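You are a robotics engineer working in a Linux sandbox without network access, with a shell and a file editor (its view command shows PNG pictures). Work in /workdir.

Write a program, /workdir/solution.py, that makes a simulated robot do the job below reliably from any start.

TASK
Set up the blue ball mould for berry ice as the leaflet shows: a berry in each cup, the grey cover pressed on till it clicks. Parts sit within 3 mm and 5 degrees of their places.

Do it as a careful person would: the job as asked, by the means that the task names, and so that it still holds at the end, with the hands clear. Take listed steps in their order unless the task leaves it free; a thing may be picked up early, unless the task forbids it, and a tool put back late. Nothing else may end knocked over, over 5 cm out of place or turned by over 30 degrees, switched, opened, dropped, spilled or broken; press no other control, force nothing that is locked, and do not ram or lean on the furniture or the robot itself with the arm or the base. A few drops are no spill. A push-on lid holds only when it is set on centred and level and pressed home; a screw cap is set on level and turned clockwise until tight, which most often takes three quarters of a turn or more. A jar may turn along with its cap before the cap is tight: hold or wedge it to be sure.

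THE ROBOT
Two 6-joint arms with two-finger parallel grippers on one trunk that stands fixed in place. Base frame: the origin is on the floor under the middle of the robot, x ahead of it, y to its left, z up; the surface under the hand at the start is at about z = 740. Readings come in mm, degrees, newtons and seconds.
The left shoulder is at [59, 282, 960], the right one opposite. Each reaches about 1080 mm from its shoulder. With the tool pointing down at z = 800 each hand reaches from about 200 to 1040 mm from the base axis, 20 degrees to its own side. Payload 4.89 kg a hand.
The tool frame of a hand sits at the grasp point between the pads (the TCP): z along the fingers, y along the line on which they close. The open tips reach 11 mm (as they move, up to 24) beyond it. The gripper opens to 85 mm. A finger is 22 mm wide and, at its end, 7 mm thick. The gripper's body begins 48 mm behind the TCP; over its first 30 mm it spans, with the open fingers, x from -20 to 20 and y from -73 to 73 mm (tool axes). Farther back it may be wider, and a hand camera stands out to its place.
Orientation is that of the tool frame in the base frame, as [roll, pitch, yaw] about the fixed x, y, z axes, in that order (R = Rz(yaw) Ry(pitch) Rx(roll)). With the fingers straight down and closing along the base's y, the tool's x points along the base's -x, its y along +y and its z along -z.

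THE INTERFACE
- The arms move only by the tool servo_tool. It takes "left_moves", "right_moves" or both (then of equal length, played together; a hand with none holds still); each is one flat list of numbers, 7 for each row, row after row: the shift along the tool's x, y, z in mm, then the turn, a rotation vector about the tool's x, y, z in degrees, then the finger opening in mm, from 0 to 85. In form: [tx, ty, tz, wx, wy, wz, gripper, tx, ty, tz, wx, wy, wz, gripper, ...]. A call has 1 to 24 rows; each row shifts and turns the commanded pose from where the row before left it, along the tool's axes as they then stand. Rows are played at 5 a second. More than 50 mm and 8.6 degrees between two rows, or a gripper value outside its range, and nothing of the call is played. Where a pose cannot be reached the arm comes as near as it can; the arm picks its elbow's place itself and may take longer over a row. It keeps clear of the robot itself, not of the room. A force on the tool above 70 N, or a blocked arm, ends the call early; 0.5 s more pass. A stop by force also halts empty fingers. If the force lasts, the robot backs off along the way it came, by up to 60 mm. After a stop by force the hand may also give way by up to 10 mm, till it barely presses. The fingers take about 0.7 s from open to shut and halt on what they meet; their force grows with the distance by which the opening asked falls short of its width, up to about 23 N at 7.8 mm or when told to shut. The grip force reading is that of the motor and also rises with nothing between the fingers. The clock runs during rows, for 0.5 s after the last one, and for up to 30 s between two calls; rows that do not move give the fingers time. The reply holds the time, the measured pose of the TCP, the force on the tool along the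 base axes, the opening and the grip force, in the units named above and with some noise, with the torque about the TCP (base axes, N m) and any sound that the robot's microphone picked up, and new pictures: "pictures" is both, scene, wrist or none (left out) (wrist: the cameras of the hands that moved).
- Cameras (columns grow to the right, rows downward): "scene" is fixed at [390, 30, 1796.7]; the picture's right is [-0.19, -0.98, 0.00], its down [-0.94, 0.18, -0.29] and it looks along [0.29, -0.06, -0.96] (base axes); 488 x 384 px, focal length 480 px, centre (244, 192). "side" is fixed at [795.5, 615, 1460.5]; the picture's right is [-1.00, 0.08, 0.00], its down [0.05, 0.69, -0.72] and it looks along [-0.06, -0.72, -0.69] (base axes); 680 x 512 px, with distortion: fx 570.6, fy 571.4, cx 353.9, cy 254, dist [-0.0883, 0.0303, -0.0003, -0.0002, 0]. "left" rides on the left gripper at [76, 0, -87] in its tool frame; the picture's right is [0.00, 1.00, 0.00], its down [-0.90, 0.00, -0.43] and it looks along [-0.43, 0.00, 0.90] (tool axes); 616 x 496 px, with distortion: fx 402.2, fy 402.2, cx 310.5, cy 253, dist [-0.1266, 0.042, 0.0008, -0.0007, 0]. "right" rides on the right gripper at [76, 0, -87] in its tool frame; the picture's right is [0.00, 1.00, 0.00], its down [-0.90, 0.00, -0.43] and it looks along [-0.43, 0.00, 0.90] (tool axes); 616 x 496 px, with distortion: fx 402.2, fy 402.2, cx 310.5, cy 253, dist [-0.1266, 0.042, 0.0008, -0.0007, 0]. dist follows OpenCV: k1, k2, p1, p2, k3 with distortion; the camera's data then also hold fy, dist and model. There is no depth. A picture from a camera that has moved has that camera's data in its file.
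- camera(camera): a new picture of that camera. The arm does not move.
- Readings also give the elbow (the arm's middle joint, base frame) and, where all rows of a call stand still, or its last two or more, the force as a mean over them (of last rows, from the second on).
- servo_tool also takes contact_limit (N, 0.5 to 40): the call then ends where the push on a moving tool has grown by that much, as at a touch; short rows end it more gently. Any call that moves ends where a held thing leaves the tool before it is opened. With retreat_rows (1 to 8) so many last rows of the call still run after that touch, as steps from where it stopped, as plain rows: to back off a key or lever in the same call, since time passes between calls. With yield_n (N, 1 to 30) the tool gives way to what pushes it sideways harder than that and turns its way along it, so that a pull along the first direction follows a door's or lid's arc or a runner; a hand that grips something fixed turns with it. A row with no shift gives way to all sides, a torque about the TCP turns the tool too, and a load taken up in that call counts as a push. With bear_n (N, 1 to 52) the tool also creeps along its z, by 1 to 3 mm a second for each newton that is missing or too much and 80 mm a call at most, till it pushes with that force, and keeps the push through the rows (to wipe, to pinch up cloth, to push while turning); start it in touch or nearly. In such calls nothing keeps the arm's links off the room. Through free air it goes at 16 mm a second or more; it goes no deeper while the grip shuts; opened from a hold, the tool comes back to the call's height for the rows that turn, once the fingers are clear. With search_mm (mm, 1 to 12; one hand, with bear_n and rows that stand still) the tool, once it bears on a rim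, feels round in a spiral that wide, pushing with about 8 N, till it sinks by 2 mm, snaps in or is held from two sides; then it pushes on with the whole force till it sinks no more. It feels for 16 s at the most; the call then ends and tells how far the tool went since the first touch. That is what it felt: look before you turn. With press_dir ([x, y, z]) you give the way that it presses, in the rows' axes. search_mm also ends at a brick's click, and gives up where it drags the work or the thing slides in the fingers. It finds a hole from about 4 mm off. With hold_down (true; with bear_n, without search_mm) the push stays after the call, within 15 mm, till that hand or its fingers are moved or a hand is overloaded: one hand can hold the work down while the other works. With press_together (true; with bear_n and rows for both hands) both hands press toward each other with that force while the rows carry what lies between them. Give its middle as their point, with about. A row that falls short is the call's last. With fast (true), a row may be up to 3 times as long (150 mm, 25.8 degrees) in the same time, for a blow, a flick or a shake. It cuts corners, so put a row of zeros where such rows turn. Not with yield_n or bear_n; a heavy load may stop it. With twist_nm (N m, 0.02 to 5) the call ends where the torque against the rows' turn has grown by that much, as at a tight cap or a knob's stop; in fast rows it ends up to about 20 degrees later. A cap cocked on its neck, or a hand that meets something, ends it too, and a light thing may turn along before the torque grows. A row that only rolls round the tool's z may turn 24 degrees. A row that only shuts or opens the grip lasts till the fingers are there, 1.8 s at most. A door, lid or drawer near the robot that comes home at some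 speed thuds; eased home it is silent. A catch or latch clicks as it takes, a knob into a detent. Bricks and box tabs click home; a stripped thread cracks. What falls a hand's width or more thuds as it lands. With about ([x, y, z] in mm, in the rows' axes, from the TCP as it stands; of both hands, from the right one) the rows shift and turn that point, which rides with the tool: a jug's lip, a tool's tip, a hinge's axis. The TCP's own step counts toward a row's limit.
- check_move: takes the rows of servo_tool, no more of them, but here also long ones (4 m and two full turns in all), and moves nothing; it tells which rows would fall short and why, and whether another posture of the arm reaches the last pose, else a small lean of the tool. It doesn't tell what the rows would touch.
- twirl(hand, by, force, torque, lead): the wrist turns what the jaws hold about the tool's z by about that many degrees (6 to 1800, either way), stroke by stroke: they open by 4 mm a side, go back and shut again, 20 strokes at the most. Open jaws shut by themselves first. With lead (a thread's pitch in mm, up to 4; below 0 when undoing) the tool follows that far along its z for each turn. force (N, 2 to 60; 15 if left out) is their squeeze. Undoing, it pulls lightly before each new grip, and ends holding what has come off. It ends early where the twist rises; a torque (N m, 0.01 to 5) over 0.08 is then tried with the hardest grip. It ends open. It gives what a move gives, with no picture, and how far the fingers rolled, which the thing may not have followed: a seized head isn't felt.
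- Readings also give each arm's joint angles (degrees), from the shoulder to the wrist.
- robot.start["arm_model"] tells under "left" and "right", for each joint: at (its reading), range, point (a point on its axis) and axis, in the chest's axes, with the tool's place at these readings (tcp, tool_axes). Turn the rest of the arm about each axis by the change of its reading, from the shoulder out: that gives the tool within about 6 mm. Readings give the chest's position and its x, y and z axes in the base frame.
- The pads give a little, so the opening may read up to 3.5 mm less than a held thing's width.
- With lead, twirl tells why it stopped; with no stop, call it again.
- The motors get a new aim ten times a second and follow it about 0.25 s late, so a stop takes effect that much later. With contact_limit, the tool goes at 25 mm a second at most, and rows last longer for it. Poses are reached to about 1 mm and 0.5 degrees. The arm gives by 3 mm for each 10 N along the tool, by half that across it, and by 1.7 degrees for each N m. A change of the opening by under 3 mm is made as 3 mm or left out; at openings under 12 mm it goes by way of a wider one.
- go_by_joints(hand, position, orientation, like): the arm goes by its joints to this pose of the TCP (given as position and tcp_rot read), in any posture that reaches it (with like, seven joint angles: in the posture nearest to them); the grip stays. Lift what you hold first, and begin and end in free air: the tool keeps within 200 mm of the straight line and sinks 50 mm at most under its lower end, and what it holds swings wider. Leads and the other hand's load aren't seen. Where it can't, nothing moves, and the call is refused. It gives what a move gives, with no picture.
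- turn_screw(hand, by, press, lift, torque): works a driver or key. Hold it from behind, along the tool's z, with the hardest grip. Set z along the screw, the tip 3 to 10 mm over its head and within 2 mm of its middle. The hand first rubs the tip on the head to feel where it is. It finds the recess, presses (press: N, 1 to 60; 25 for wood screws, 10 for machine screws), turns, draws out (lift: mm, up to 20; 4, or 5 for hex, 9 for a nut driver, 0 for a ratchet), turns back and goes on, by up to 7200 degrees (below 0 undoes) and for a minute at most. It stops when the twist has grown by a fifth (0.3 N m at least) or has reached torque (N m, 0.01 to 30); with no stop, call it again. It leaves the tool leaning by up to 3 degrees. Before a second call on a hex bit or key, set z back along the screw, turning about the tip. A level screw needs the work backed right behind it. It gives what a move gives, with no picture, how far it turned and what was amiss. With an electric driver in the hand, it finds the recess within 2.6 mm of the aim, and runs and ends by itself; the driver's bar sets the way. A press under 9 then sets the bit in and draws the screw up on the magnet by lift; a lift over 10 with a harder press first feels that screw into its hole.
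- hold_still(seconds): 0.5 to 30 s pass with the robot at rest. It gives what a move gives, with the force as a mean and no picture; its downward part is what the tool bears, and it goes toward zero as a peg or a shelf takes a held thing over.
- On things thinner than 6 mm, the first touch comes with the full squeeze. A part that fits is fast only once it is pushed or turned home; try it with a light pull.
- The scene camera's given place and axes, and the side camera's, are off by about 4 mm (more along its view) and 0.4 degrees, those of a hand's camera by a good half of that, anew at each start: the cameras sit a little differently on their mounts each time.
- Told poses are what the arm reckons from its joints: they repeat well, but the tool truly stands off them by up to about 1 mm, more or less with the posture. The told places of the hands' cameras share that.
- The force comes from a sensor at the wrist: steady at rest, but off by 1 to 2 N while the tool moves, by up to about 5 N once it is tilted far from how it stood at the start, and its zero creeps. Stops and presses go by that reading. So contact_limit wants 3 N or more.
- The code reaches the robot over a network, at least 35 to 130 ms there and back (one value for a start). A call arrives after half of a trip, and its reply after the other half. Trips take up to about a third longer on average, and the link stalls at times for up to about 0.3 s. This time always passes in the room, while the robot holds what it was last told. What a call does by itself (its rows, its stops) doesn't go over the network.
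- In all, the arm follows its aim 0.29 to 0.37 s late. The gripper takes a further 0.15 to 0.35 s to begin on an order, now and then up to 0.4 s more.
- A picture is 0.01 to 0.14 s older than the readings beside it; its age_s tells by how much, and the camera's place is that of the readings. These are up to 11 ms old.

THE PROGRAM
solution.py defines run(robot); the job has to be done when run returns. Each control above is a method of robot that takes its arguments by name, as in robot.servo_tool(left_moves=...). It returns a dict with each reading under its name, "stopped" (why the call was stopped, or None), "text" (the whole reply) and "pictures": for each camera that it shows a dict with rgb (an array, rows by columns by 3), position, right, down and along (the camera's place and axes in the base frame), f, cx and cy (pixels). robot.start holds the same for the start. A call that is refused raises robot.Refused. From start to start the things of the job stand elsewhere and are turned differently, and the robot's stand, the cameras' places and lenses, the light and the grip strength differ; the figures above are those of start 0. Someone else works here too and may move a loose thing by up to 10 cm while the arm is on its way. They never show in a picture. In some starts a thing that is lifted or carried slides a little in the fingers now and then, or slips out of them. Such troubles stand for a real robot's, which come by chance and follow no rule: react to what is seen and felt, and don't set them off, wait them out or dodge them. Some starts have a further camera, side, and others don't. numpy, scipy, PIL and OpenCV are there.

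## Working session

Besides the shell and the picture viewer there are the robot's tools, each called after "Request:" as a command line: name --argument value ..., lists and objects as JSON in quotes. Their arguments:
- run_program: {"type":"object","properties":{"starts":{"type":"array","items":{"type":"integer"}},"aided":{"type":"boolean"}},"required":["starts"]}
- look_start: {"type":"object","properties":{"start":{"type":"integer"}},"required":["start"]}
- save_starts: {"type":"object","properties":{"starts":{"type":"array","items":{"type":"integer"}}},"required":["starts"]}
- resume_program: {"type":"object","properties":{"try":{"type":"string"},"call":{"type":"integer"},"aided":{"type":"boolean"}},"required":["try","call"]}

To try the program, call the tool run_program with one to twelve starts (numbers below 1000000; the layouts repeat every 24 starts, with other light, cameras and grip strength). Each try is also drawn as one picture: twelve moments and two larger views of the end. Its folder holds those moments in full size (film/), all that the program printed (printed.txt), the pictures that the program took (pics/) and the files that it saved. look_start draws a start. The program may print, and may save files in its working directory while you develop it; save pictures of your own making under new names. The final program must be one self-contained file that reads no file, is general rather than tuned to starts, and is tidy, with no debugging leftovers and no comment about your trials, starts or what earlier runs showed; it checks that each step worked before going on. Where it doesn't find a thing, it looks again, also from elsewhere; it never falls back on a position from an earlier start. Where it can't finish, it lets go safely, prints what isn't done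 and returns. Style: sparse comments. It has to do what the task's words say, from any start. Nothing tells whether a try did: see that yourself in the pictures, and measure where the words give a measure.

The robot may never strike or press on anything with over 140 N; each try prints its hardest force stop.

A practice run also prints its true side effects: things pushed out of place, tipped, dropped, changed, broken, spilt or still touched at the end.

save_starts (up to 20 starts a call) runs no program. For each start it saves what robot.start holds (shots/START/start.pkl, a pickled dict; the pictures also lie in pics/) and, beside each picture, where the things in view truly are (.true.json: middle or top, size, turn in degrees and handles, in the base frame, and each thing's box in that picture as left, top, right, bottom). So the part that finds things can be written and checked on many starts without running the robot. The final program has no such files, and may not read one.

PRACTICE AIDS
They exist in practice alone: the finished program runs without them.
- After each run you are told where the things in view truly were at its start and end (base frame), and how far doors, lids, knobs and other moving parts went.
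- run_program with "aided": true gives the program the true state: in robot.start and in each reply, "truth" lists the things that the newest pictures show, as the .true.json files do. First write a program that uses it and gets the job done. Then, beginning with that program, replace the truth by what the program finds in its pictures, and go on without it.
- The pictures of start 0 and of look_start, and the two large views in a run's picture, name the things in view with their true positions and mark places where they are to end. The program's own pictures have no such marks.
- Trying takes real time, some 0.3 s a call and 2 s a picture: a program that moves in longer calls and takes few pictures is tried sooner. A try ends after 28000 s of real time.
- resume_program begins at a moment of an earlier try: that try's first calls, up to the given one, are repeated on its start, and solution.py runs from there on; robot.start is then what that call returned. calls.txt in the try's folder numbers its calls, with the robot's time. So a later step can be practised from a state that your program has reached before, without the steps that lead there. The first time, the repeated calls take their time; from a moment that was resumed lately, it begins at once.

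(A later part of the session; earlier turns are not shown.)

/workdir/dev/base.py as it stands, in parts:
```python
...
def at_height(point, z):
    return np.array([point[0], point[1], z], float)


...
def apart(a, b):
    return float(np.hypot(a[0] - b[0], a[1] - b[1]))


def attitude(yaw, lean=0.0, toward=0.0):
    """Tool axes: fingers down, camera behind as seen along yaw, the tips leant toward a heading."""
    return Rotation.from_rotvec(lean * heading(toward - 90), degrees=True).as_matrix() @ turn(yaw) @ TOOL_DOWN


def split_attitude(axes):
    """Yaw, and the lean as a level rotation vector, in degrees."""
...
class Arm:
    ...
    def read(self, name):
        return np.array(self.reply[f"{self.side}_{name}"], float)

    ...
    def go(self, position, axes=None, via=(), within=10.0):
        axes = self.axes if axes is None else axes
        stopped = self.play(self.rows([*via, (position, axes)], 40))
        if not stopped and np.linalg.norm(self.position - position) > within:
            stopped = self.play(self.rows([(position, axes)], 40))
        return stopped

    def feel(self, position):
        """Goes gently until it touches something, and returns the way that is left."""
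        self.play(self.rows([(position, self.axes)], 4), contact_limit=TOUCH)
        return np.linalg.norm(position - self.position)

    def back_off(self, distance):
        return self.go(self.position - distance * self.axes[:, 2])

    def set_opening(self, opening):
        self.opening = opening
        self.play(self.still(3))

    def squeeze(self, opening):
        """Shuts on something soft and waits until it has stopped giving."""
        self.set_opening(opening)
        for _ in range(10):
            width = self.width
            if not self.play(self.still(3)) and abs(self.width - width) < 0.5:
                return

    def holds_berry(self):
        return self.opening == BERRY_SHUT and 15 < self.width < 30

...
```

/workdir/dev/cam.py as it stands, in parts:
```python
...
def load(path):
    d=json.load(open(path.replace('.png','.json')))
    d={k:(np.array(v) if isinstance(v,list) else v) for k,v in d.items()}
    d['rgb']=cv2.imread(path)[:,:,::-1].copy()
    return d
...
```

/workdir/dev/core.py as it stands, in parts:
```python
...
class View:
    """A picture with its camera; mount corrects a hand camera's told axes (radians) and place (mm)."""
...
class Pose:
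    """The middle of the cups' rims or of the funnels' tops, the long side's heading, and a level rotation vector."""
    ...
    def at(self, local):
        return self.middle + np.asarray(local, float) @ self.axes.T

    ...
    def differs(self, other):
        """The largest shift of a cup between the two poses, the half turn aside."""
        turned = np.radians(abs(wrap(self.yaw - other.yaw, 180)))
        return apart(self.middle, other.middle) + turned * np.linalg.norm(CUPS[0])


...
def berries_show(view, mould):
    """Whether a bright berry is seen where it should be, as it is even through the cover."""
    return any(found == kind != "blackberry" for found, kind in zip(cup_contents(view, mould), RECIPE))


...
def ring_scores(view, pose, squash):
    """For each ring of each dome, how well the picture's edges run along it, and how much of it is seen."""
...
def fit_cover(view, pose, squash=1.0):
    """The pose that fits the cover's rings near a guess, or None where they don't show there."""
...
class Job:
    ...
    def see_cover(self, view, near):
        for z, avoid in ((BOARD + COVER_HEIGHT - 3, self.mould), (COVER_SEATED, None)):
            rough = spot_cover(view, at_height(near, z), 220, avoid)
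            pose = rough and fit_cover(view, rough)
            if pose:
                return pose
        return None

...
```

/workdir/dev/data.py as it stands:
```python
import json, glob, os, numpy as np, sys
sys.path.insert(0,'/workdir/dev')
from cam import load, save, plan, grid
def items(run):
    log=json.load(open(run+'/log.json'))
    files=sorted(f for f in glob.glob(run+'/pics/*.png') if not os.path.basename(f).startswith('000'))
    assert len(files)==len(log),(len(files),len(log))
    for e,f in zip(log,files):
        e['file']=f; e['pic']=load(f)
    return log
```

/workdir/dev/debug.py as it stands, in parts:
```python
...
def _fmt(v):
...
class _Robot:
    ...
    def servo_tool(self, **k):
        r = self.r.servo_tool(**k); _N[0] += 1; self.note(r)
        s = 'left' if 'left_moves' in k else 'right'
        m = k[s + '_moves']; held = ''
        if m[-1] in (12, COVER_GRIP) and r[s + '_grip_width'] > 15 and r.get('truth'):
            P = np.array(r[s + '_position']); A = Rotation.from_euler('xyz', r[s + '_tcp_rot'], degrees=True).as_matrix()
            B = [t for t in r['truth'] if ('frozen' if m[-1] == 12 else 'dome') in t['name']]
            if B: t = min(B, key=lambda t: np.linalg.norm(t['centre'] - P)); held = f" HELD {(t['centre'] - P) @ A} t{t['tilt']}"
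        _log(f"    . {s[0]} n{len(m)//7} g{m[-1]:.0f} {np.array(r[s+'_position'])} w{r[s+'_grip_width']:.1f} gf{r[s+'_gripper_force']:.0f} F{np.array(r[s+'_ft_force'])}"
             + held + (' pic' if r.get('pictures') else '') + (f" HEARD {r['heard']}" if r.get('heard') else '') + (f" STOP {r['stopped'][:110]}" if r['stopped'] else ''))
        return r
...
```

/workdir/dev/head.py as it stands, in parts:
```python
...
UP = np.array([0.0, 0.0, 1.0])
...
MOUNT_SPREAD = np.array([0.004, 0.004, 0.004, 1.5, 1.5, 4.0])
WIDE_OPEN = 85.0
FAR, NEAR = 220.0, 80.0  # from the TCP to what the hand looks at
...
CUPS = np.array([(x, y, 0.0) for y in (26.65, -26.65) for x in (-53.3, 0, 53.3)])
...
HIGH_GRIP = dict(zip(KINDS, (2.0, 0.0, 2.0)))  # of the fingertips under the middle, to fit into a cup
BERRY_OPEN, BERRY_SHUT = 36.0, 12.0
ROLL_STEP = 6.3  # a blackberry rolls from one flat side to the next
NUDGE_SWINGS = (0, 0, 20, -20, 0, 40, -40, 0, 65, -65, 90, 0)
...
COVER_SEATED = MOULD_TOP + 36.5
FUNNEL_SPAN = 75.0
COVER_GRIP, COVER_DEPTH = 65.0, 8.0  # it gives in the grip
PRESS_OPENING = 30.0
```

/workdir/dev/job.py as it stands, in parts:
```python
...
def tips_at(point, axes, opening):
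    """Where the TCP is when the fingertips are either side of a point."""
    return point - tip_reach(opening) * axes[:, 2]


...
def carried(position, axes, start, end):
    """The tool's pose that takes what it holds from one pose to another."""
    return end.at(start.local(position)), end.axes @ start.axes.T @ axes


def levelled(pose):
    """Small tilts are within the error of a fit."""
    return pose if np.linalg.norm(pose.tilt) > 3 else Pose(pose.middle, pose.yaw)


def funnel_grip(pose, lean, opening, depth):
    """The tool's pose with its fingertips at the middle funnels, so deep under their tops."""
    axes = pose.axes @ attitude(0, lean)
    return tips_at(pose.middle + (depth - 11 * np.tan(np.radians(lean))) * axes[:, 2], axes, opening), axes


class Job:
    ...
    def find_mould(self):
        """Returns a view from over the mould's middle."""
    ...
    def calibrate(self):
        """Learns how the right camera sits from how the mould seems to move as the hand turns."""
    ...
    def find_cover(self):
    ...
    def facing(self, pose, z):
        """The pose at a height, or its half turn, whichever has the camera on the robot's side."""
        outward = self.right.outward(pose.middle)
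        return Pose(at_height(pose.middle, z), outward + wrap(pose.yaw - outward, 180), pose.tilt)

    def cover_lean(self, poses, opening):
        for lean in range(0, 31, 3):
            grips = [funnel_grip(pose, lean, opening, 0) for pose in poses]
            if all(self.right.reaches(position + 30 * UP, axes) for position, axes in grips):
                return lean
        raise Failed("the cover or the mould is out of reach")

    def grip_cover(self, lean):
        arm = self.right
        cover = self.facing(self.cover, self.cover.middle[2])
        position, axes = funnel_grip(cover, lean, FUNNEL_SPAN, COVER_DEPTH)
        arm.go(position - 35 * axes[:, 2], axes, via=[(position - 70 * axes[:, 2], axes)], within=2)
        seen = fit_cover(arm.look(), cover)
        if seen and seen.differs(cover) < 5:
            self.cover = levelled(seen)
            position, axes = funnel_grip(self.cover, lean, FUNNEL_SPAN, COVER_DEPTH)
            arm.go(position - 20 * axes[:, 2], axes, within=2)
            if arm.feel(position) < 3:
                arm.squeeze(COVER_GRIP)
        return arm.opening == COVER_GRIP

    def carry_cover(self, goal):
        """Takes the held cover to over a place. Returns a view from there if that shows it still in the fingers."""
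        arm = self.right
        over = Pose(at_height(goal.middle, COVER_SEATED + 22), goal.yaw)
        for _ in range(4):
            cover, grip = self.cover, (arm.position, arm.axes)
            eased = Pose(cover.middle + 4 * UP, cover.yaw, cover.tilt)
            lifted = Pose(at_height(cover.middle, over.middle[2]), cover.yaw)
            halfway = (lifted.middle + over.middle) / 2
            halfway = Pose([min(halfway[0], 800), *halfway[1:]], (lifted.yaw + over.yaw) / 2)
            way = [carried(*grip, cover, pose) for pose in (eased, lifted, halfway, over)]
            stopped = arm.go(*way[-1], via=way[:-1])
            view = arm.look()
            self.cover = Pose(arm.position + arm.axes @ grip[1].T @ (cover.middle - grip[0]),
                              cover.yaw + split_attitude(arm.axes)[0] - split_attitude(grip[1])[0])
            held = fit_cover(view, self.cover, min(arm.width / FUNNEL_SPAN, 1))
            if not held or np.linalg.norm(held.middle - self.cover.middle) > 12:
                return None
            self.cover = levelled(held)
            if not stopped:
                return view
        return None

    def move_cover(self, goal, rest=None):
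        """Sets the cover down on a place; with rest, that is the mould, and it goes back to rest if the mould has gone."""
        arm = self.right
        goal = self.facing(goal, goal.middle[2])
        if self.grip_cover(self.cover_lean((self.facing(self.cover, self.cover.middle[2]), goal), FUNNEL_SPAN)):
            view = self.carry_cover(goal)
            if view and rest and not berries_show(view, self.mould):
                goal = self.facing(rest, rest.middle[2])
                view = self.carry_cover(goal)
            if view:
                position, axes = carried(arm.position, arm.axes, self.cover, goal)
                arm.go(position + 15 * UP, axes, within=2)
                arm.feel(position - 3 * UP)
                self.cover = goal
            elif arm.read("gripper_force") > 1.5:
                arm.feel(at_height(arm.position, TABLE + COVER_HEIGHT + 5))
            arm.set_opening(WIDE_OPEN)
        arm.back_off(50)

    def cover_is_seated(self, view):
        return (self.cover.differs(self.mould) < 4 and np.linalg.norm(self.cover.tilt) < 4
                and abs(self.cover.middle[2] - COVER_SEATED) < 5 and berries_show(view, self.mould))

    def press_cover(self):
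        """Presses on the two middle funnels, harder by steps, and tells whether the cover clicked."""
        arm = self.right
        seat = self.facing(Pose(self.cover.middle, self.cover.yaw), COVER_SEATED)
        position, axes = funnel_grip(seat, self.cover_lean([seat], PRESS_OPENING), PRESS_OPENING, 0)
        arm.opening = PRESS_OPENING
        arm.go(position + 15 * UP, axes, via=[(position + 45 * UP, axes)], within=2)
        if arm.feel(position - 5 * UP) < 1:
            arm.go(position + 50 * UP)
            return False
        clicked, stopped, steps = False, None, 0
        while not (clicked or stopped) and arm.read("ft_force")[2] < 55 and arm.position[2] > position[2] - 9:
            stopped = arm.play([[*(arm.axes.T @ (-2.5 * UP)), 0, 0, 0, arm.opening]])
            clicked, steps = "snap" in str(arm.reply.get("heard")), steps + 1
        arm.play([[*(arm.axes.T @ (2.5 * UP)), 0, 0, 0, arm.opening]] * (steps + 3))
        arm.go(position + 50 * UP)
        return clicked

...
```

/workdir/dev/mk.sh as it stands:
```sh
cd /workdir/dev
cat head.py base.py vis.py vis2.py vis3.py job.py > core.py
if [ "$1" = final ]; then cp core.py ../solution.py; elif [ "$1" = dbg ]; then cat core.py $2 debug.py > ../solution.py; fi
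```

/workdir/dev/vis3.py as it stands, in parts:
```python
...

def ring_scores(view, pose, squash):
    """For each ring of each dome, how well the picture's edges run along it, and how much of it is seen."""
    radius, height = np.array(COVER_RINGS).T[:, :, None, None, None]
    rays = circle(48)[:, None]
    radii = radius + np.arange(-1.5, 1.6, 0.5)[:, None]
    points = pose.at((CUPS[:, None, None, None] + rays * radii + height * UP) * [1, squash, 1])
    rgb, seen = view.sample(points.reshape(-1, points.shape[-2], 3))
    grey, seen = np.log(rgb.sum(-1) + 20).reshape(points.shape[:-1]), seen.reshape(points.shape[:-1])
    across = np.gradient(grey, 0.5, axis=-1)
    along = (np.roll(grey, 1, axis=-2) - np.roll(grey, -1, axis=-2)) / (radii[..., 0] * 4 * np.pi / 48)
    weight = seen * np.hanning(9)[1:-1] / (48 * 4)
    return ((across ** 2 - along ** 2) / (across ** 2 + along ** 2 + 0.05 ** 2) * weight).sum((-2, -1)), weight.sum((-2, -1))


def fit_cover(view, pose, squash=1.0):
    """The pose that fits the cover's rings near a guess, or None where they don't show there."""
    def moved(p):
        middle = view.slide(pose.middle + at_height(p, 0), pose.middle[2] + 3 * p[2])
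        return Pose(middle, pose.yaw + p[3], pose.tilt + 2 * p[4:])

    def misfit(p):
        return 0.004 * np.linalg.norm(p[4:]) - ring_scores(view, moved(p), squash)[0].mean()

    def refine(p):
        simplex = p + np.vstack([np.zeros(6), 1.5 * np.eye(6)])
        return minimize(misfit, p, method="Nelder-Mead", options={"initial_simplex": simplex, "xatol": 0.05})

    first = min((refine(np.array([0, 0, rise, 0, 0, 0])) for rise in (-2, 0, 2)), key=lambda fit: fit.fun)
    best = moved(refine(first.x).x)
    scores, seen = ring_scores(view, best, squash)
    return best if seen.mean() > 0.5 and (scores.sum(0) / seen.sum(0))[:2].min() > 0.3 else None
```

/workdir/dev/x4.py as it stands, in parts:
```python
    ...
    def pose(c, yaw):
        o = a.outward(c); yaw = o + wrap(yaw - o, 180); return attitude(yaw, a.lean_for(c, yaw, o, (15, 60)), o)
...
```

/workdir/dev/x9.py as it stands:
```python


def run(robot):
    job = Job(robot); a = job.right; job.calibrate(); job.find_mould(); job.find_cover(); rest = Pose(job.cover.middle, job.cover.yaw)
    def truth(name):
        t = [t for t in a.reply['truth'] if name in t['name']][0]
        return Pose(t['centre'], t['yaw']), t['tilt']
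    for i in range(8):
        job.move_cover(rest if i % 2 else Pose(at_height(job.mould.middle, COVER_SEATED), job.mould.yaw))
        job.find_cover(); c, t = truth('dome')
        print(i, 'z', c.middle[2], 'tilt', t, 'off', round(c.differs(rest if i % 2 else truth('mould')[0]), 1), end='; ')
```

```bash
cd /workdir/dev; cp job.py job_two_funnels.py; python3 - <<'E'
def sub(f,a,b,n=1):
    s=open(f).read(); assert s.count(a)==n,(f,a[:50],s.count(a)); open(f,'w').write(s.replace(a,b))
sub('head.py','''FUNNEL_SPAN = 75.0
COVER_GRIP, COVER_DEPTH = 65.0, 8.0  # it gives in the grip
''','''FUNNEL_WIDTH = 21.5
FUNNEL_OPEN, FUNNEL_SHUT = 38.0, 13.0
HANDLE = CUPS[1] - 8 * UP  # one funnel; gripped across two, the cover gives and slips
''')
sub('job.py','''def funnel_grip(pose, lean, opening, depth):
    """The tool's pose with its fingertips at the middle funnels, so deep under their tops."""
    axes = pose.axes @ attitude(0, lean)
    return tips_at(pose.middle + (depth - 11 * np.tan(np.radians(lean))) * axes[:, 2], axes, opening), axes
''','''def on_cover(pose, point, lean, opening):
    """The tool's pose with the low edge of its fingertips at a point of the cover."""
    axes = pose.axes @ attitude(0, lean)
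    return tips_at(pose.at(point) - 11 * np.tan(np.radians(lean)) * axes[:, 2], axes, opening), axes
''')
sub('job.py','''    def cover_lean(self, poses, opening):
        for lean in range(0, 31, 3):
            grips = [funnel_grip(pose, lean, opening, 0) for pose in poses]''','''    def cover_lean(self, poses, point):
        for lean in range(0, 31, 3):
            grips = [on_cover(pose, point, lean, FUNNEL_WIDTH) for pose in poses]''')
sub('job.py','''funnel_grip(cover, lean, FUNNEL_SPAN, COVER_DEPTH)
''','''on_cover(cover, HANDLE, lean, FUNNEL_WIDTH)
''')
sub('job.py','''funnel_grip(self.cover, lean, FUNNEL_SPAN, COVER_DEPTH)
''','''on_cover(self.cover, HANDLE, lean, FUNNEL_WIDTH)
            arm.opening = FUNNEL_OPEN
''')
sub('job.py','arm.squeeze(COVER_GRIP)','arm.squeeze(FUNNEL_SHUT)')
sub('job.py','arm.opening == COVER_GRIP','arm.opening == FUNNEL_SHUT',2)
sub('job.py','fit_cover(view, self.cover, min(arm.width / FUNNEL_SPAN, 1))','fit_cover(view, self.cover)')
sub('job.py','goal), FUNNEL_SPAN)):','goal), HANDLE)):')
sub('job.py','''            arm.set_opening(WIDE_OPEN)
        arm.back_off(50)''','''            arm.set_opening(FUNNEL_OPEN)
        arm.back_off(50)''')
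sub('job.py','funnel_grip(seat, self.cover_lean([seat], PRESS_OPENING), PRESS_OPENING, 0)','on_cover(seat, 0 * UP, self.cover_lean([seat], 0 * UP), PRESS_OPENING)')
sub('debug.py','(12, COVER_GRIP)','(12, FUNNEL_SHUT)')
E
sh mk.sh dbg x9.py
```

```text
(no output)
```

Request:
run_program --starts '[1,6]' --aided true

```text
start 1: the program ran to its end; ended at 317 s after 154 calls; force stops 0; side effects: none; picture: runs/027_start1/film.png
truly, at the start (base frame, mm): blue ball mould middle [852.0, -236.0, 753.0], turned -107.0 degrees; frozen raspberry middle [742.0, -66.0, 759.0], turned -76.0 degrees; frozen raspberry middle [915.0, 84.0, 759.0], turned -47.0 degrees; frozen blackberry middle [818.0, 116.0, 758.0], turned -71.0 degrees; frozen blackberry middle [733.0, 74.0, 758.0], turned -120.0 degrees; frozen gooseberry middle [902.0, 32.0, 760.0], turned 34.0 degrees; frozen gooseberry middle [780.0, 47.0, 760.0], turned -99.0 degrees; grey dome cover middle [839.0, -545.0, 767.0], turned -91.0 degrees; white berry board middle [815.0, 18.0, 745.0], turned -95.0 degrees
truly, at the end (base frame, mm): blue ball mould middle [851.0, -236.0, 753.0], turned -106.0 degrees; frozen raspberry middle [742.0, -66.0, 759.0], turned -76.0 degrees; frozen raspberry middle [915.0, 84.0, 759.0], turned -47.0 degrees; frozen blackberry middle [818.0, 116.0, 758.0], turned -71.0 degrees; frozen blackberry middle [733.0, 74.0, 758.0], turned -120.0 degrees; frozen gooseberry middle [902.0, 32.0, 760.0], turned 34.0 degrees; frozen gooseberry middle [780.0, 47.0, 760.0], turned -99.0 degrees; grey dome cover middle [841.0, -545.0, 767.0], turned -90.0 degrees; green cover board middle [838.0, -545.0, 745.0], turned -91.0 degrees; berry ice leaflet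 middle [1070.0, -281.0, 873.0], turned -91.0 degrees
0 z 782.0 tilt 0 off 1.0; 1 z 767.0 tilt 0 off 1.4; 2 z 782.0 tilt 0 off 0.0; 3 z 767.0 tilt 0 off 2.7; 4 z 782.0 tilt 0 off 1.0; 5 z 767.0 tilt 0 off 1.8; 6 z 782.0 tilt 0 off 1.0; 7 z 767.0 tilt 0 off 3.6; nudges [0, 0, 0, 0, 0, 0] events

start 6: the program ran to its end; ended at 270 s after 141 calls; force stops 0; side effects: none; picture: runs/027_start6/film.png
truly, at the start (base frame, mm): blue ball mould middle [726.0, -204.0, 753.0], turned 103.0 degrees; frozen raspberry middle [661.0, 168.0, 751.0], turned -15.0 degrees; frozen raspberry middle [864.0, 38.0, 759.0], turned 75.0 degrees; frozen blackberry middle [640.0, 4.0, 750.0], turned -9.0 degrees; frozen blackberry middle [844.0, 180.0, 752.0], turned 176.0 degrees; frozen gooseberry middle [751.0, 153.0, 760.0], turned 38.0 degrees; frozen gooseberry middle [788.0, 22.0, 760.0], turned -22.0 degrees; grey dome cover middle [765.0, -466.0, 767.0], turned -115.0 degrees; green cover board middle [783.0, -465.0, 745.0], turned -93.0 degrees; white berry board middle [789.0, 53.0, 745.0], turned -94.0 degrees
truly, at the end (base frame, mm): blue ball mould middle [726.0, -204.0, 753.0], turned 103.0 degrees; frozen raspberry middle [661.0, 168.0, 751.0], turned -15.0 degrees; frozen raspberry middle [864.0, 38.0, 759.0], turned 75.0 degrees; frozen blackberry middle [640.0, 4.0, 750.0], turned -9.0 degrees; frozen blackberry middle [844.0, 180.0, 752.0], turned 176.0 degrees; frozen gooseberry middle [751.0, 153.0, 760.0], turned 38.0 degrees; frozen gooseberry middle [788.0, 22.0, 760.0], turned -22.0 degrees; grey dome cover middle [765.0, -466.0, 767.0], turned -116.0 degrees; green cover board middle [783.0, -466.0, 745.0], turned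 -93.0 degrees; berry ice leaflet middle [1073.0, -237.0, 873.0], turned -89.0 degrees
0 z 782.0 tilt 0 off 0.0; 1 z 767.0 tilt 0 off 1.2; 2 z 767.0 tilt 0 off 314.2; 3 z 767.0 tilt 0 off 1.8; 4 z 782.0 tilt 0 off 1.0; 5 z 767.0 tilt 0 off 1.2; 6 z 782.0 tilt 0 off 0.0; 7 z 767.0 tilt 0 off 1.2; nudges [0, 0, 0, 0, 0, 0] events
```

```bash
cd /workdir; grep " g13 " runs/027_start1/log.txt | sed 's/stopped in row/r/; s/(right hand): the//; s/; the commanded.*//' | cut -c1-150 | head -30
```

```text
 31   66.0     . r n3 g13 [ 865.2 -543.7  804.5] w21.7 gf21 F[ 0.4  0.  -0.2] HELD [ -1.3 -27.1  36.6] t0
 32   67.3     . r n3 g13 [ 865.2 -543.7  804.5] w21.7 gf20 F[ 0.4 -0.1  0. ] HELD [ -1.3 -27.1  36.6] t0
 33   72.9     . r n24 g13 [ 827.3 -226.9  838.3] w21.7 gf21 F[-0.1 -0.4 -1.2] HELD [ -1.5 -26.2  37.4] t0
 34   73.8     . r n1 g13 [ 827.2 -226.6  839. ] w21.7 gf20 F[-0.3 -0.5 -1.3] HELD [ -1.3 -26.4  37.1] t0 pic
 35   75.5     . r n1 g13 [ 826.1 -228.8  833.3] w21.7 gf21 F[ 0.2 -0.2 -1.1] HELD [ -1.3 -26.5  37.4] t0
 36   77.5     . r n5 g13 [ 826.1 -228.9  818.7] w21.7 gf21 F[0.3 0.3 1.1] HELD [ -1.3 -26.4  36.8] t0 STOP r 5  force on the tool changed by as much 
 47   99.9     . r n3 g13 [ 827.2 -225.8  816.9] w21.7 gf20 F[ 0.9 -0.4 -0.2] HELD [  1.7 -26.3  35. ] t0
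 48  101.3     . r n3 g13 [ 827.2 -225.8  816.9] w21.7 gf20 F[ 0.4 -0.4 -0.3] HELD [  1.7 -26.3  35. ] t0
 49  106.8     . r n24 g13 [ 862.5 -545.1  838. ] w21.7 gf20 F[ 0.4  0.1 -1.3] HELD [  0.5 -26.3  35.1] t0
 50  107.7     . r n1 g13 [ 862.5 -544.8  838.1] w21.7 gf21 F[ 0.5  0.1 -1.3] HELD [  0.2 -26.3  35.2] t0 pic
 51  109.3     . r n1 g13 [ 865.8 -547.2  818.4] w21.7 gf21 F[-0.2 -0.2 -1.2] HELD [  0.6 -26.6  35.5] t0
 52  111.3     . r n5 g13 [ 865.1 -546.2  802.8] w21.7 gf21 F[0.1 0.4 0. ] HELD [  0.6 -26.9  34.9] t0 STOP r 5  force on the tool changed by as much 
 63  131.7     . r n3 g13 [ 864.7 -543.9  803.4] w21.7 gf16 F[ 0.2 -0.7  0.1] HELD [ -1.3 -26.7  35.4] t0
 64  133.1     . r n3 g13 [ 864.7 -543.9  803.3] w21.7 gf17 F[ 0.  -0.4  0.2] HELD [ -1.3 -26.7  35.3] t0
 65  138.6     . r n24 g13 [ 825.4 -226.9  839. ] w21.7 gf17 F[ 0.  -0.4 -1.4] HELD [ -0.2 -26.5  36. ] t0
 66  139.5     . r n1 g13 [ 825.3 -227.   839.1] w21.7 gf17 F[ 0.  -0.4 -1.2] HELD [ -0.4 -26.6  36.1] t0 pic
 67  141.3     . r n1 g13 [ 825.2 -228.3  833.6] w21.7 gf17 F[ 0.1 -0.3 -1.2] HELD [ -0.7 -26.6  35.7] t0
 68  143.1     . r n5 g13 [ 825.4 -228.1  817.6] w21.7 gf17 F[ 0.9 -0.7  0. ] HELD [ -0.4 -26.4  35.6] t0 STOP r 5  force on the tool changed by as mu
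 79  164.7     . r n3 g13 [ 824.9 -227.1  818.7] w21.7 gf17 F[ 0.9 -1.3  0.5] HELD [  0.6 -26.2  36.7] t0
 80  166.0     . r n3 g13 [ 824.9 -227.   818.7] w21.7 gf17 F[ 1.  -1.1  0.3] HELD [  0.7 -26.3  36.7] t0
 81  171.6     . r n24 g13 [ 863.1 -544.8  837.8] w21.7 gf17 F[-0.1 -0.4 -1. ] HELD [ -0.9 -24.   40.9] t7
 82  172.5     . r n1 g13 [ 863.1 -544.6  837.7] w21.7 gf17 F[ 0.  -0.2 -1.5] HELD [  0.  -24.   40.8] t7 pic
 83  174.1     . r n1 g13 [ 865.8 -544.3  823.3] w21.7 gf17 F[-0.3  0.3 -1.4] HELD [ -0.3 -23.8  41.2] t3
 84  176.0     . r n5 g13 [ 866.7 -544.5  808.2] w21.7 gf16 F[ 0.1 -0.2 -1.3] HELD [ -0.2 -24.8  40.2] t1 STOP r 5  force on the tool changed by as mu
 95  196.3     . r n3 g13 [ 865.5 -544.1  803.9] w21.7 gf17 F[ 0.  -0.6 -0.4] HELD [ -0.6 -26.4  36. ] t0
 96  197.7     . r n3 g13 [ 865.6 -544.1  803.8] w21.7 gf17 F[ 0.2 -0.7 -0.4] HELD [ -0.5 -26.5  35.9] t0
 97  203.3     . r n24 g13 [ 825.  -227.   840.2] w21.7 gf17 F[-0.5 -0.1 -1.4] HELD [ -0.3 -26.8  36.3] t0
 98  204.3     . r n1 g13 [ 825.  -227.2  840.4] w21.7 gf17 F[-0.4 -0.3 -1.5] HELD [ -0.4 -26.7  36.5] t0 pic
 99  205.8     . r n1 g13 [ 825.  -228.4  832.9] w21.7 gf17 F[-0.4 -0.5 -1.6] HELD [ -0.4 -26.8  36. ] t0
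100  207.5     . r n5 g13 [ 826.4 -228.5  821. ] w21.7 gf17 F[ 0.3 -0.1 -1.6] HELD [ -0.3 -26.3  36.1] t0 STOP r 5  force on the tool changed by as mu
```

```bash
cd /workdir/dev; grep -n "TRUTH grey" ../runs/027_start6/log.txt | sed -n '6,12p' | cut -c1-120; python3 - <<'E'
import re
def sub(f,a,b,n=1):
    s=open(f).read(); assert s.count(a)==n,(f,a[:50],s.count(a)); open(f,'w').write(s.replace(a,b))
sub('head.py','''FUNNEL_OPEN, FUNNEL_SHUT = 38.0, 13.0
HANDLE = CUPS[1] - 8 * UP  # one funnel; gripped across two, the cover gives and slips
''','''HANDLE = CUPS[1] - 10 * UP  # one funnel: gripped across two, the cover gives
''')
sub('head.py','BERRY_OPEN, BERRY_SHUT = 36.0, 12.0\n','')
sub('head.py','WIDE_OPEN = 85.0','WIDE_OPEN, OPEN, SHUT = 85.0, 36.0, 12.0')
s=open('base.py').read(); a=s.index('    def squeeze'); b=s.index('    def holds_berry'); open('base.py','w').write(s[:a]+s[b:])
s=open('job.py').read()
a=s.index('    def grip_cover'); b=s.index('    def cover_is_seated')
s=s[:a]+'''    def grip_cover(self, lean):
        arm = self.right
        cover = self.facing(self.cover, self.cover.middle[2])
        position, axes = on_cover(cover, HANDLE, lean, FUNNEL_WIDTH)
        arm.go(position - 30 * axes[:, 2], axes, via=[(position - 65 * axes[:, 2], axes)], within=2)
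        seen = fit_cover(arm.look(), cover)
        if seen and seen.differs(cover) < 5:
            self.cover = levelled(seen)
            position, axes = on_cover(self.cover, HANDLE, lean, FUNNEL_WIDTH)
            arm.opening = OPEN
            arm.go(position - 20 * axes[:, 2], axes, within=2)
            if arm.feel(position) < 4:
                arm.set_opening(SHUT)
        return arm.holds()

    def carry_cover(self, goal):
        """Takes the held cover to over a place, and returns a view from there unless it has slipped out."""
        arm, cover = self.right, self.cover
        position, axes = arm.position, arm.axes
        over = Pose(at_height(goal.middle, COVER_SEATED + 22), goal.yaw)
        lifted = Pose(at_height(cover.middle, max(over.middle[2], cover.middle[2] + 10)), cover.yaw)
        halfway = (lifted.middle + over.middle) / 2
        halfway = Pose([min(halfway[0], 800), *halfway[1:]], (lifted.yaw + over.yaw) / 2)
        way = [(position + 8 * UP, axes)] + [carried(position, axes, cover, pose) for pose in (lifted, halfway, over)]
        arm.go(*way[-1], via=way[:-1])
        view = arm.look()
        expected = Pose(arm.position + arm.axes @ axes.T @ (cover.middle - position),
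                        cover.yaw + split_attitude(arm.axes)[0] - split_attitude(axes)[0])
        self.cover = levelled(arm.holds() and fit_cover(view, expected) or expected)
        return view if arm.holds() else None

    def move_cover(self, goal, rest=None):
        """Sets the cover down on a place; with rest, that is the mould, and it goes back to rest if the mould has gone."""
        arm = self.right
        goal = self.facing(goal, goal.middle[2])
        if self.grip_cover(self.cover_lean((self.facing(self.cover, self.cover.middle[2]), goal), HANDLE)):
            view = self.carry_cover(goal)
            if view and rest and not berries_show(view, self.mould):
                goal = self.facing(rest, rest.middle[2])
                view = self.carry_cover(goal)
            if view:
                position, axes = carried(arm.position, arm.axes, self.cover, goal)
                arm.go(position + 15 * UP, axes, within=2)
                arm.feel(position - 3 * UP)
                self.cover = goal
            arm.set_opening(OPEN)
        arm.back_off(50)

'''+s[b:]
s=s.replace('if arm.holds_berry() or arm.opening == FUNNEL_SHUT:','if arm.holds():')
open('job.py','w').write(s)
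for f in ('base.py','job.py'):
    s=open(f).read().replace('holds_berry','holds').replace('BERRY_OPEN','OPEN').replace('BERRY_SHUT','SHUT'); open(f,'w').write(s)
s=open('vis3.py').read()
s=s.replace(', squash=1.0','').replace(', squash)',')').replace('pose.at((CUPS[:, None, None, None] + rays * radii + height * UP) * [1, squash, 1])','pose.at(CUPS[:, None, None, None] + rays * radii + height * UP)')
assert 'squash' not in s; open('vis3.py','w').write(s)
sub('debug.py',"m[-1] in (12, FUNNEL_SHUT)","m[-1] == 12")
sub('debug.py',"if ('frozen' if m[-1] == 12 else 'dome') in t['name']]","if 'frozen' in t['name'] or 'dome' in t['name']]")
E
cat > x10.py <<'E'


def run(robot):
    import pickle
    job = Job(robot); a = job.right; job.calibrate(); job.find_mould(); job.find_cover(); rest = Pose(job.cover.middle, job.cover.yaw)
    def truth(name):
        t = [t for t in a.reply['truth'] if name in t['name']][0]
        return Pose(t['centre'], t['yaw']), t['tilt']
    D = []
    look = a.look
    def spy():
        v = look(); D.append((v.picture, a.mount, (a.position, a.axes, a.width), a.reply['truth'], job.mould.middle, job.mould.yaw)); return v
    a.look = spy
    try:
        for frac in (0.3, 0.45, 0.55, 0.65, 0.75, 0.85, 0.93):
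            for _ in range(3):
                if job.grip_cover(0): break
                a.back_off(50); job.find_cover()
            m = job.facing(job.mould, 0); c = job.cover
            job.carry_cover(Pose(c.middle + frac * (m.middle - c.middle), c.yaw + frac * (m.yaw - c.yaw)))
            a.set_opening(OPEN); a.back_off(50); c, t = truth('dome')
            print(frac, 'z', c.middle[2], 'tilt', t, 'from mould', round(apart(c.middle, job.mould.middle)), end=' -> ')
            for i in range(3):
                job.find_cover(); print(_fmt(job.cover), end=' ')
                if job.cover.differs(rest) < 10: break
                job.move_cover(rest)
            job.find_mould(); print('mould', truth('mould')[0].middle); job.find_cover()
    finally:
        pickle.dump(D, open('views.pkl', 'wb'))
E
sh mk.sh dbg x10.py
```

```text
95: 47   90.8   TRUTH grey dome cover [764.0, -465.0, 784.0] yaw -115.0 tilt 0
110: 56  106.8   TRUTH grey dome cover [785.0, -472.0, 767.0] yaw -115.0 tilt 0
```

Request:
run_program --starts '[1,5]' --aided true

```text
start 1: the program ran to its end; ended at 565 s after 303 calls; force stops 0; side effects: none; picture: runs/028_start1/film.png
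truly, at the start (base frame, mm): blue ball mould middle [852.0, -236.0, 753.0], turned -107.0 degrees; frozen raspberry middle [742.0, -66.0, 759.0], turned -76.0 degrees; frozen raspberry middle [915.0, 84.0, 759.0], turned -47.0 degrees; frozen blackberry middle [818.0, 116.0, 758.0], turned -71.0 degrees; frozen blackberry middle [733.0, 74.0, 758.0], turned -120.0 degrees; frozen gooseberry middle [902.0, 32.0, 760.0], turned 34.0 degrees; frozen gooseberry middle [780.0, 47.0, 760.0], turned -99.0 degrees; grey dome cover middle [839.0, -545.0, 767.0], turned -91.0 degrees; white berry board middle [815.0, 18.0, 745.0], turned -95.0 degrees
truly, at the end (base frame, mm): blue ball mould middle [852.0, -235.0, 753.0], turned -107.0 degrees; frozen raspberry middle [742.0, -66.0, 759.0], turned -76.0 degrees; frozen raspberry middle [915.0, 84.0, 759.0], turned -47.0 degrees; frozen blackberry middle [818.0, 116.0, 758.0], turned -71.0 degrees; frozen blackberry middle [733.0, 74.0, 758.0], turned -120.0 degrees; frozen gooseberry middle [902.0, 32.0, 760.0], turned 34.0 degrees; frozen gooseberry middle [780.0, 47.0, 760.0], turned -99.0 degrees; grey dome cover middle [839.0, -546.0, 767.0], turned -91.0 degrees; green cover board middle [838.0, -545.0, 745.0], turned -91.0 degrees; berry ice leaflet middle [1070.0, -281.0, 873.0], turned -91.0 degrees
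0.3 z 770.0 tilt 2 from mould 215 -> P([ 845.1 -448.2  790.1],137.7,[0.6 1.1]) P([ 838.2 -543.8  788.3],89.7,[-0.1 -0. ]) mould [ 852. -236.  753.]
0.45 z 768.0 tilt 7 from mould 167 -> P([ 845.2 -398.4  789.8],164.7,[-6.   0.8]) P([ 838.2 -544.3  788.2],89.7,[-0.2  0.1]) mould [ 852. -236.  753.]
0.55 z 778.0 tilt 7 from mould 136 -> P([ 845.6 -372.9  798.6],-0.3,[7.3 1.4]) P([ 839.2 -545.2  788. ],89.4,[-0.1  0.1]) mould [ 852. -235.  753.]
0.65 z 776.0 tilt 13 from mould 104 -> P([ 848.  -343.1  797.1],13.7,[13.5 -1.5]) P([ 838.2 -544.   788.1],89.5,[-0.3  0.1]) mould [ 852. -235.  753.]
0.75 z 781.0 tilt 7 from mould 75 -> P([ 837.6 -346.6  796.3],121.5,[6.9 1.9]) P([ 863.6 -518.1  790.4],-0.1,[-0.2 -0.6]) P([ 837.2 -544.3  788.2],89.0,[-0. -0.]) mould [ 852. -235.  753.]
0.85 z 783.0 tilt 3 from mould 44 -> P([ 846.7 -278.   802.8],47.8,[1.9 1.6]) P([ 837.4 -544.8  788.4],90.0,[ 0.  -0.1]) mould [ 852. -235.  753.]
0.93 z 785.0 tilt 0 from mould 20 -> P([ 848.3 -253.   805.6],61.7,[0.3 0.5]) P([ 835.7 -513.8  789.7],103.5,[0.6 0.4]) P([ 822.5 -521.   787.3],101.8,[-0.3 -1. ]) mould [ 852. -235.  753.]
nudges [0, 0, 0, 0, 0, 0] events 116:LEFTg12 266:LEFTg12 279:LEFTg12

start 5: the program ran to its end; ended at 585 s after 313 calls; force stops 0; side effects: none; picture: runs/028_start5/film.png
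truly, at the start (base frame, mm): blue ball mould middle [799.0, -230.0, 753.0], turned -155.0 degrees; frozen raspberry middle [945.0, 44.0, 759.0], turned 15.0 degrees; frozen raspberry middle [716.0, 13.0, 751.0], turned -152.0 degrees; frozen blackberry middle [753.0, -41.0, 758.0], turned 163.0 degrees; frozen blackberry middle [897.0, -81.0, 758.0], turned 151.0 degrees; frozen gooseberry middle [880.0, -21.0, 760.0], turned 154.0 degrees; frozen gooseberry middle [835.0, -58.0, 760.0], turned -96.0 degrees; grey dome cover middle [851.0, -479.0, 767.0], turned -101.0 degrees; white berry board middle [846.0, 14.0, 745.0], turned -92.0 degrees; green cover board middle [851.0, -479.0, 745.0], turned -101.0 degrees
truly, at the end (base frame, mm): blue ball mould middle [798.0, -229.0, 753.0], turned -155.0 degrees; frozen raspberry middle [945.0, 44.0, 759.0], turned 15.0 degrees; frozen raspberry middle [716.0, 13.0, 751.0], turned -152.0 degrees; frozen blackberry middle [753.0, -41.0, 758.0], turned 163.0 degrees; frozen blackberry middle [897.0, -81.0, 758.0], turned 151.0 degrees; frozen gooseberry middle [880.0, -21.0, 760.0], turned 154.0 degrees; frozen gooseberry middle [835.0, -58.0, 760.0], turned -96.0 degrees; grey dome cover middle [851.0, -478.0, 767.0], turned -101.0 degrees; green cover board middle [850.0, -479.0, 745.0], turned -101.0 degrees; berry ice leaflet middle [1101.0, -257.0, 873.0], turned -91.0 degrees
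0.3 z 770.0 tilt 1 from mould 177 -> P([ 836.4 -403.3  789. ],116.3,[0.7 0.6]) P([ 850.5 -477.8  787.3],79.0,[0.1 0.4]) mould [ 799. -230.  753.]
0.45 z 777.0 tilt 6 from mould 137 -> P([ 830.4 -364.8  796.3],136.1,[5.3 2.2]) P([ 834.3 -364.1  796.7],137.0,[6.  3.3]) P([ 850.5 -478.6  787.5],79.9,[0.1 0.2]) mould [ 799. -230.  753.]
0.55 z 778.0 tilt 7 from mould 113 -> P([ 825.  -341.7  797.2],149.6,[6.  2.8]) P([ 851.3 -478.8  788.5],79.1,[-0.4  0.6]) mould [ 799. -230.  753.]
0.65 z 770.0 tilt 1 from mould 201 -> P([ 822.5 -429.1  789.7],104.3,[0.4 0.7]) P([ 850.2 -478.3  788.3],78.5,[-0.5 -0.1]) mould [ 799. -230.  753.]
0.75 z 780.0 tilt 15 from mould 62 -> P([ 814.1 -295.9  797.4],172.2,[14.1  4.3]) P([ 850.2 -478.4  786.4],78.5,[-0.7 -0.5]) mould [ 798. -230.  753.]
0.85 z 783.0 tilt 6 from mould 37 -> P([ 811.  -319.2  798.3],6.5,[1.3 2.1]) P([ 901.2 -488.3  789.4],78.5,[-0.5 -0.8]) P([ 851.1 -478.8  788.3],79.3,[0.  0.5]) mould [ 798. -230.  753.]
0.93 z 784.0 tilt 5 from mould 16 -> P([ 799.6 -247.   804.3],15.9,[3.1 1.3]) P([ 850.  -478.5  787.9],79.1,[-0.1 -0. ]) mould [ 798. -229.  753.]
nudges [0, 0, 0, 0, 0, 0] events 75:LEFTg12 143:LEFTg12
```

```bash
cd /workdir; f() { awk -v a=$2 -v b=$3 '$1>=a && $1<=b' runs/028_start$1/log.txt | grep -v "spot_cover\|feel(" | sed 's/stopped in row/r/; s/(right hand): the//; s/; the commanded.*//' | cut -c1-150; echo; }; f 1 114 116; f 1 263 266; f 1 277 279; f 5 71 75; f 5 141 143; grep -h "HELD" runs/028_start[15]/log.txt | grep " n[0-9][0-9] " | sed 's/.*HELD//' | cut -c1-28 | tr '\n' ' '
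```

```text
114  210.4     . r n1 g12 [ 865.3 -545.4  837. ] w21.7 gf18 F[-0.6 -0.4 -1.3] HELD [ -1.1 -27.1  35.1] t1 pic
114  210.4 fit_cover(V114,P([ 838.3 -545.1  822.7],-90.7,[0. 0.])) -> P([ 838.4 -544.2  823.2],-91.5,[0.8 1.9])
115  212.0     . r n1 g12 [ 864.7 -545.5  817. ] w22.0 gf0 F[-0.1 -1.  -0.8] HELD [ -1.8 -24.4  50.1] t0
116  212.4     . r n5 g12 [ 864.7 -545.5  817. ] w12.2 gf0 F[ 0.  -1.  -0.6] STOP r 1  held thing left the tool

263  491.4     . r n1 g36 [ 824.4 -239.1  838.6] w35.7 gf0 F[ 0.3  0.3 -0.1]
264  493.4     . r n6 g36 [ 825.4 -239.4  817.9] w35.7 gf0 F[-0.2  0.3 -0.2]
265  495.1     . r n3 g12 [ 825.3 -239.4  818. ] w21.7 gf18 F[-0.5  0.7  0.2] HELD [  1.4 -26.5  32.9] t0
266  500.6   TRUTH grey dome cover [837.0, -515.0, 769.0] yaw -76.0 tilt 1
266  500.6     . r n24 g12 [ 863.9 -544.8  837.1] w11.5 gf0 F[ 0.   0.6 -0.5] STOP r 24  held thing left the tool

277  519.3     . r n6 g36 [ 862.1 -507.1  802.9] w36.4 gf0 F[ 0.  -0.2  0.4]
278  521.3     . r n3 g12 [ 862.1 -507.6  802.8] w21.7 gf20 F[-0.3 -0.1  0.3] HELD [ -1.  -27.1  33.8] t1
279  523.2   TRUTH grey dome cover [823.0, -522.0, 767.0] yaw -78.0 tilt 0
279  523.2     . r n6 g12 [ 861.2 -543.3  836.5] w11.5 gf0 F[-0.6 -0.1 -0.2] STOP r 6  held thing left the tool

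 71  131.5     . r n1 g85 [ 850.7 -350.4  841.3] w85.2 gf0 F[-0.6 -0.2  0.5] pic
 71  131.5 fit_cover(V71,P([ 830.4 -364.8  796.3],-43.9,[5.3 2.2])) -> P([ 830.7 -365.2  796.4],-43.5,[6.1 2.2])
 72  133.8     . r n1 g36 [ 850.1 -348.6  831.2] w36.0 gf0 F[-0.6 -0.4  0.3]
 73  135.6     . r n5 g36 [ 850.2 -347.9  810.6] w36.0 gf0 F[-0.5 -0.6  0.4]
 74  137.3     . r n3 g12 [ 850.  -348.   811.5] w21.5 gf22 F[-0.1 -0.3  1.3] HELD [  0.7 -26.4  33.5] t6
 75  139.0   TRUTH grey dome cover [834.0, -362.0, 777.0] yaw -43.0 tilt 6
 75  139.0     . r n10 g12 [ 832.5 -394.   836.9] w12.0 gf0 F[-0.7  0.3  0. ] STOP r 5  held thing left the tool

141  258.8     . r n6 g36 [ 876.8 -483.4  800.3] w35.5 gf0 F[-0.6  0.3  0.8]
142  260.6     . r n3 g12 [ 876.8 -483.4  800.5] w21.5 gf23 F[-0.6  0.4  1.1] HELD [  0.4 -27.3  32.5] t0
143  263.0   TRUTH grey dome cover [823.0, -429.0, 770.0] yaw -76.0 tilt 1
143  263.0     . r n14 g12 [ 822.2 -380.2  836.9] w11.5 gf0 F[-0.5 -0.3  0.4] STOP r 9  held thing left the tool

 [ -1.5 -27.3  33.6] t0  [ -0.7 -26.7  33.1] t1  [ -0.6 -26.9  34.1] t0  [ -2.  -27.   33.9] t2  [ -0.5 -26.7  32.6] t0  [ -1.  -27.2  34.3] t1  [  0.5 -25.7  35.8] t3  [ -0.6 -26.6  36.7] t1  [ -1.8 -26.3  35.9] t2  [ -0.5 -26.9  32.5] t2  [ -0.3 -27.   33.5] t0  [ -1.  -25.5  38.3] t4  [ -1.  -27.   35.2] t0  [  1.3 -27.3  34.5] t0  [ -0.  -26.4  34.9] t3  [  0.7 -26.6  34.1] t0  [ -1.2 -26.6  33.8] t1  [  1.  -27.2  33.8] t0  [ -1.3 -26.6  32.8] t1  [  0.2 -26.5  34.4] t0  [-1.6 26.1 34.5] t1  [  1.6 -26.8  33.6] t0  [ -1.3 -26.9  32.7] t1 
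```

```bash
cd /workdir; cat > dev/t23.py <<'E'
from t3 import *
import pickle
J=Job.__new__(Job); n=0; t0=time.time()
for r in ('028_start1','028_start5'):
    for i,(pic,mount,hand,T,mid,yaw) in enumerate(pickle.load(open(f'runs/{r}/views.pkl','rb'))):
        t=[t for t in T if 'dome' in t['name']]
        if not t or hand[0][2]<880 or apart(hand[0],t[0]['centre'])>130: continue
        t=t[0]
        if t['centre'][2]<768: continue
        v=View(pic,mount,hand); J.mould=Pose(mid,yaw); p=J.see_cover(v,hand[0]); n+=1
        s=''
        if p:
            sc,seen=ring_scores(v,p); s=f"off {p.differs(Pose(t['centre'],t['yaw'])):.0f} tilt {np.linalg.norm(p.tilt):.0f} {sc[:,:2].sum(1)/np.maximum(seen[:,:2].sum(1),.01)} {seen.mean(1).min():.1f}"
        print(r[-1],i,round(hand[0][2]),t['centre'][2],t['tilt'],s)
print(n,time.time()-t0)
E
python3 dev/t23.py
```

```text
1 2 971 770.0 2 off 2 tilt 1 [0.45 0.62 0.58 0.4  0.65 0.64] 1.0
1 3 902 770.0 2 off 1 tilt 2 [0.48 0.71 0.67 0.43 0.51 0.71] 1.0
1 13 971 768.0 7 off 4 tilt 6 [0.38 0.61 0.57 0.44 0.7  0.65] 1.0
1 14 902 768.0 7 off 4 tilt 7 [0.45 0.72 0.64 0.42 0.56 0.71] 1.0
1 24 972 778.0 7 off 3 tilt 7 [0.63 0.68 0.46 0.71 0.6  0.43] 1.0
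1 25 902 778.0 7 off 2 tilt 6 [0.68 0.6  0.43 0.74 0.59 0.45] 1.0
1 35 971 776.0 13 off 5 tilt 14 [0.63 0.64 0.39 0.57 0.51 0.39] 1.0
1 36 902 776.0 13 off 5 tilt 14 [0.7  0.63 0.48 0.61 0.55 0.44] 1.0
1 46 972 781.0 7 off 55 tilt 7 [0.03 0.64 0.7  0.1  0.66 0.53] 0.9
1 47 902 781.0 7 off 131 tilt 7 [0.1  0.51 0.63 0.09 0.42 0.52] 1.0
1 48 901 781.0 7 off 131 tilt 6 [0.1  0.66 0.69 0.11 0.5  0.56] 1.0
1 51 972 769.0 1 off 2 tilt 0 [0.69 0.66 0.38 0.65 0.62 0.38] 1.0
1 52 902 769.0 1 off 2 tilt 0 [0.65 0.71 0.47 0.73 0.57 0.43] 1.0
1 62 971 783.0 3 off 1 tilt 2 [0.63 0.65 0.45 0.6  0.52 0.39] 1.0
1 63 902 783.0 3 off 1 tilt 2 [0.68 0.68 0.49 0.52 0.53 0.42] 1.0
1 73 971 785.0 0 off 1 tilt 1 [0.73 0.74 0.6  0.64 0.53 0.41] 1.0
1 74 902 785.0 0 off 2 tilt 1 [0.74 0.74 0.57 0.56 0.48 0.45] 1.0
1 77 971 769.0 1 off 2 tilt 1 [0.64 0.66 0.67 0.49 0.63 0.63] 1.0
1 78 902 769.0 1 off 2 tilt 0 [0.57 0.7  0.69 0.41 0.55 0.52] 1.0
5 2 972 770.0 1 off 1 tilt 1 [0.68 0.71 0.74 0.6  0.72 0.77] 1.0
5 3 902 770.0 1 off 2 tilt 1 [0.67 0.75 0.71 0.54 0.65 0.62] 1.0
5 13 971 777.0 6 off 3 tilt 6 [0.6  0.74 0.72 0.54 0.64 0.78] 1.0
5 14 902 777.0 6 off 2 tilt 6 [0.6  0.66 0.72 0.55 0.64 0.68] 1.0
5 17 972 777.0 6 off 2 tilt 6 [0.63 0.75 0.72 0.56 0.65 0.61] 1.0
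5 18 901 777.0 6 off 2 tilt 5 [0.57 0.62 0.69 0.53 0.62 0.71] 1.0
5 28 972 778.0 7 off 3 tilt 7 [0.57 0.76 0.72 0.54 0.66 0.77] 1.0
5 29 902 778.0 7 off 3 tilt 7 [0.58 0.64 0.71 0.53 0.64 0.77] 1.0
5 39 972 770.0 1 off 1 tilt 0 [0.64 0.73 0.72 0.54 0.66 0.6 ] 1.0
5 40 901 770.0 1 off 1 tilt 0 [0.66 0.74 0.78 0.59 0.65 0.64] 1.0
5 50 972 780.0 15 off 7 tilt 15 [0.52 0.6  0.62 0.56 0.62 0.79] 1.0
5 51 901 780.0 15 off 6 tilt 14 [0.58 0.54 0.6  0.57 0.65 0.74] 1.0
5 61 971 783.0 6 off 56 tilt 7 [0.77 0.69 0.57 0.1  0.06 0.12] 1.0
5 62 901 783.0 6 off 55 tilt 5 [ 0.76  0.66  0.57  0.09 -0.02  0.14] 1.0
5 65 972 769.0 2 off 2 tilt 1 [0.65 0.74 0.68 0.56 0.63 0.57] 1.0
5 66 901 769.0 2 off 2 tilt 0 [0.77 0.76 0.76 0.65 0.67 0.64] 1.0
5 76 971 784.0 5 off 2 tilt 4 [0.82 0.78 0.64 0.77 0.75 0.66] 1.0
5 77 902 784.0 5 off 2 tilt 3 [0.81 0.7  0.58 0.72 0.65 0.6 ] 1.0
5 78 902 784.0 5 off 2 tilt 3 [0.77 0.64 0.58 0.81 0.68 0.55] 1.0
5 80 971 784.0 5 off 2 tilt 4 [0.82 0.74 0.64 0.75 0.65 0.61] 1.0
5 81 901 784.0 5 off 55 tilt 5 [0.74 0.7  0.56 0.11 0.17 0.04] 1.0
5 82 902 784.0 5 off 2 tilt 3 [0.77 0.64 0.56 0.79 0.75 0.59] 1.0
5 84 973 784.0 5 off 2 tilt 4 [0.75 0.6  0.54 0.75 0.77 0.66] 1.0
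5 85 901 784.0 5 off 2 tilt 4 [0.82 0.69 0.6  0.76 0.66 0.54] 1.0
5 86 902 784.0 5 off 2 tilt 4 [0.77 0.65 0.53 0.81 0.75 0.58] 1.0
5 88 902 784.0 5 off 55 tilt 6 [0.72 0.66 0.55 0.13 0.16 0.06] 1.0
45 47.636712312698364
```

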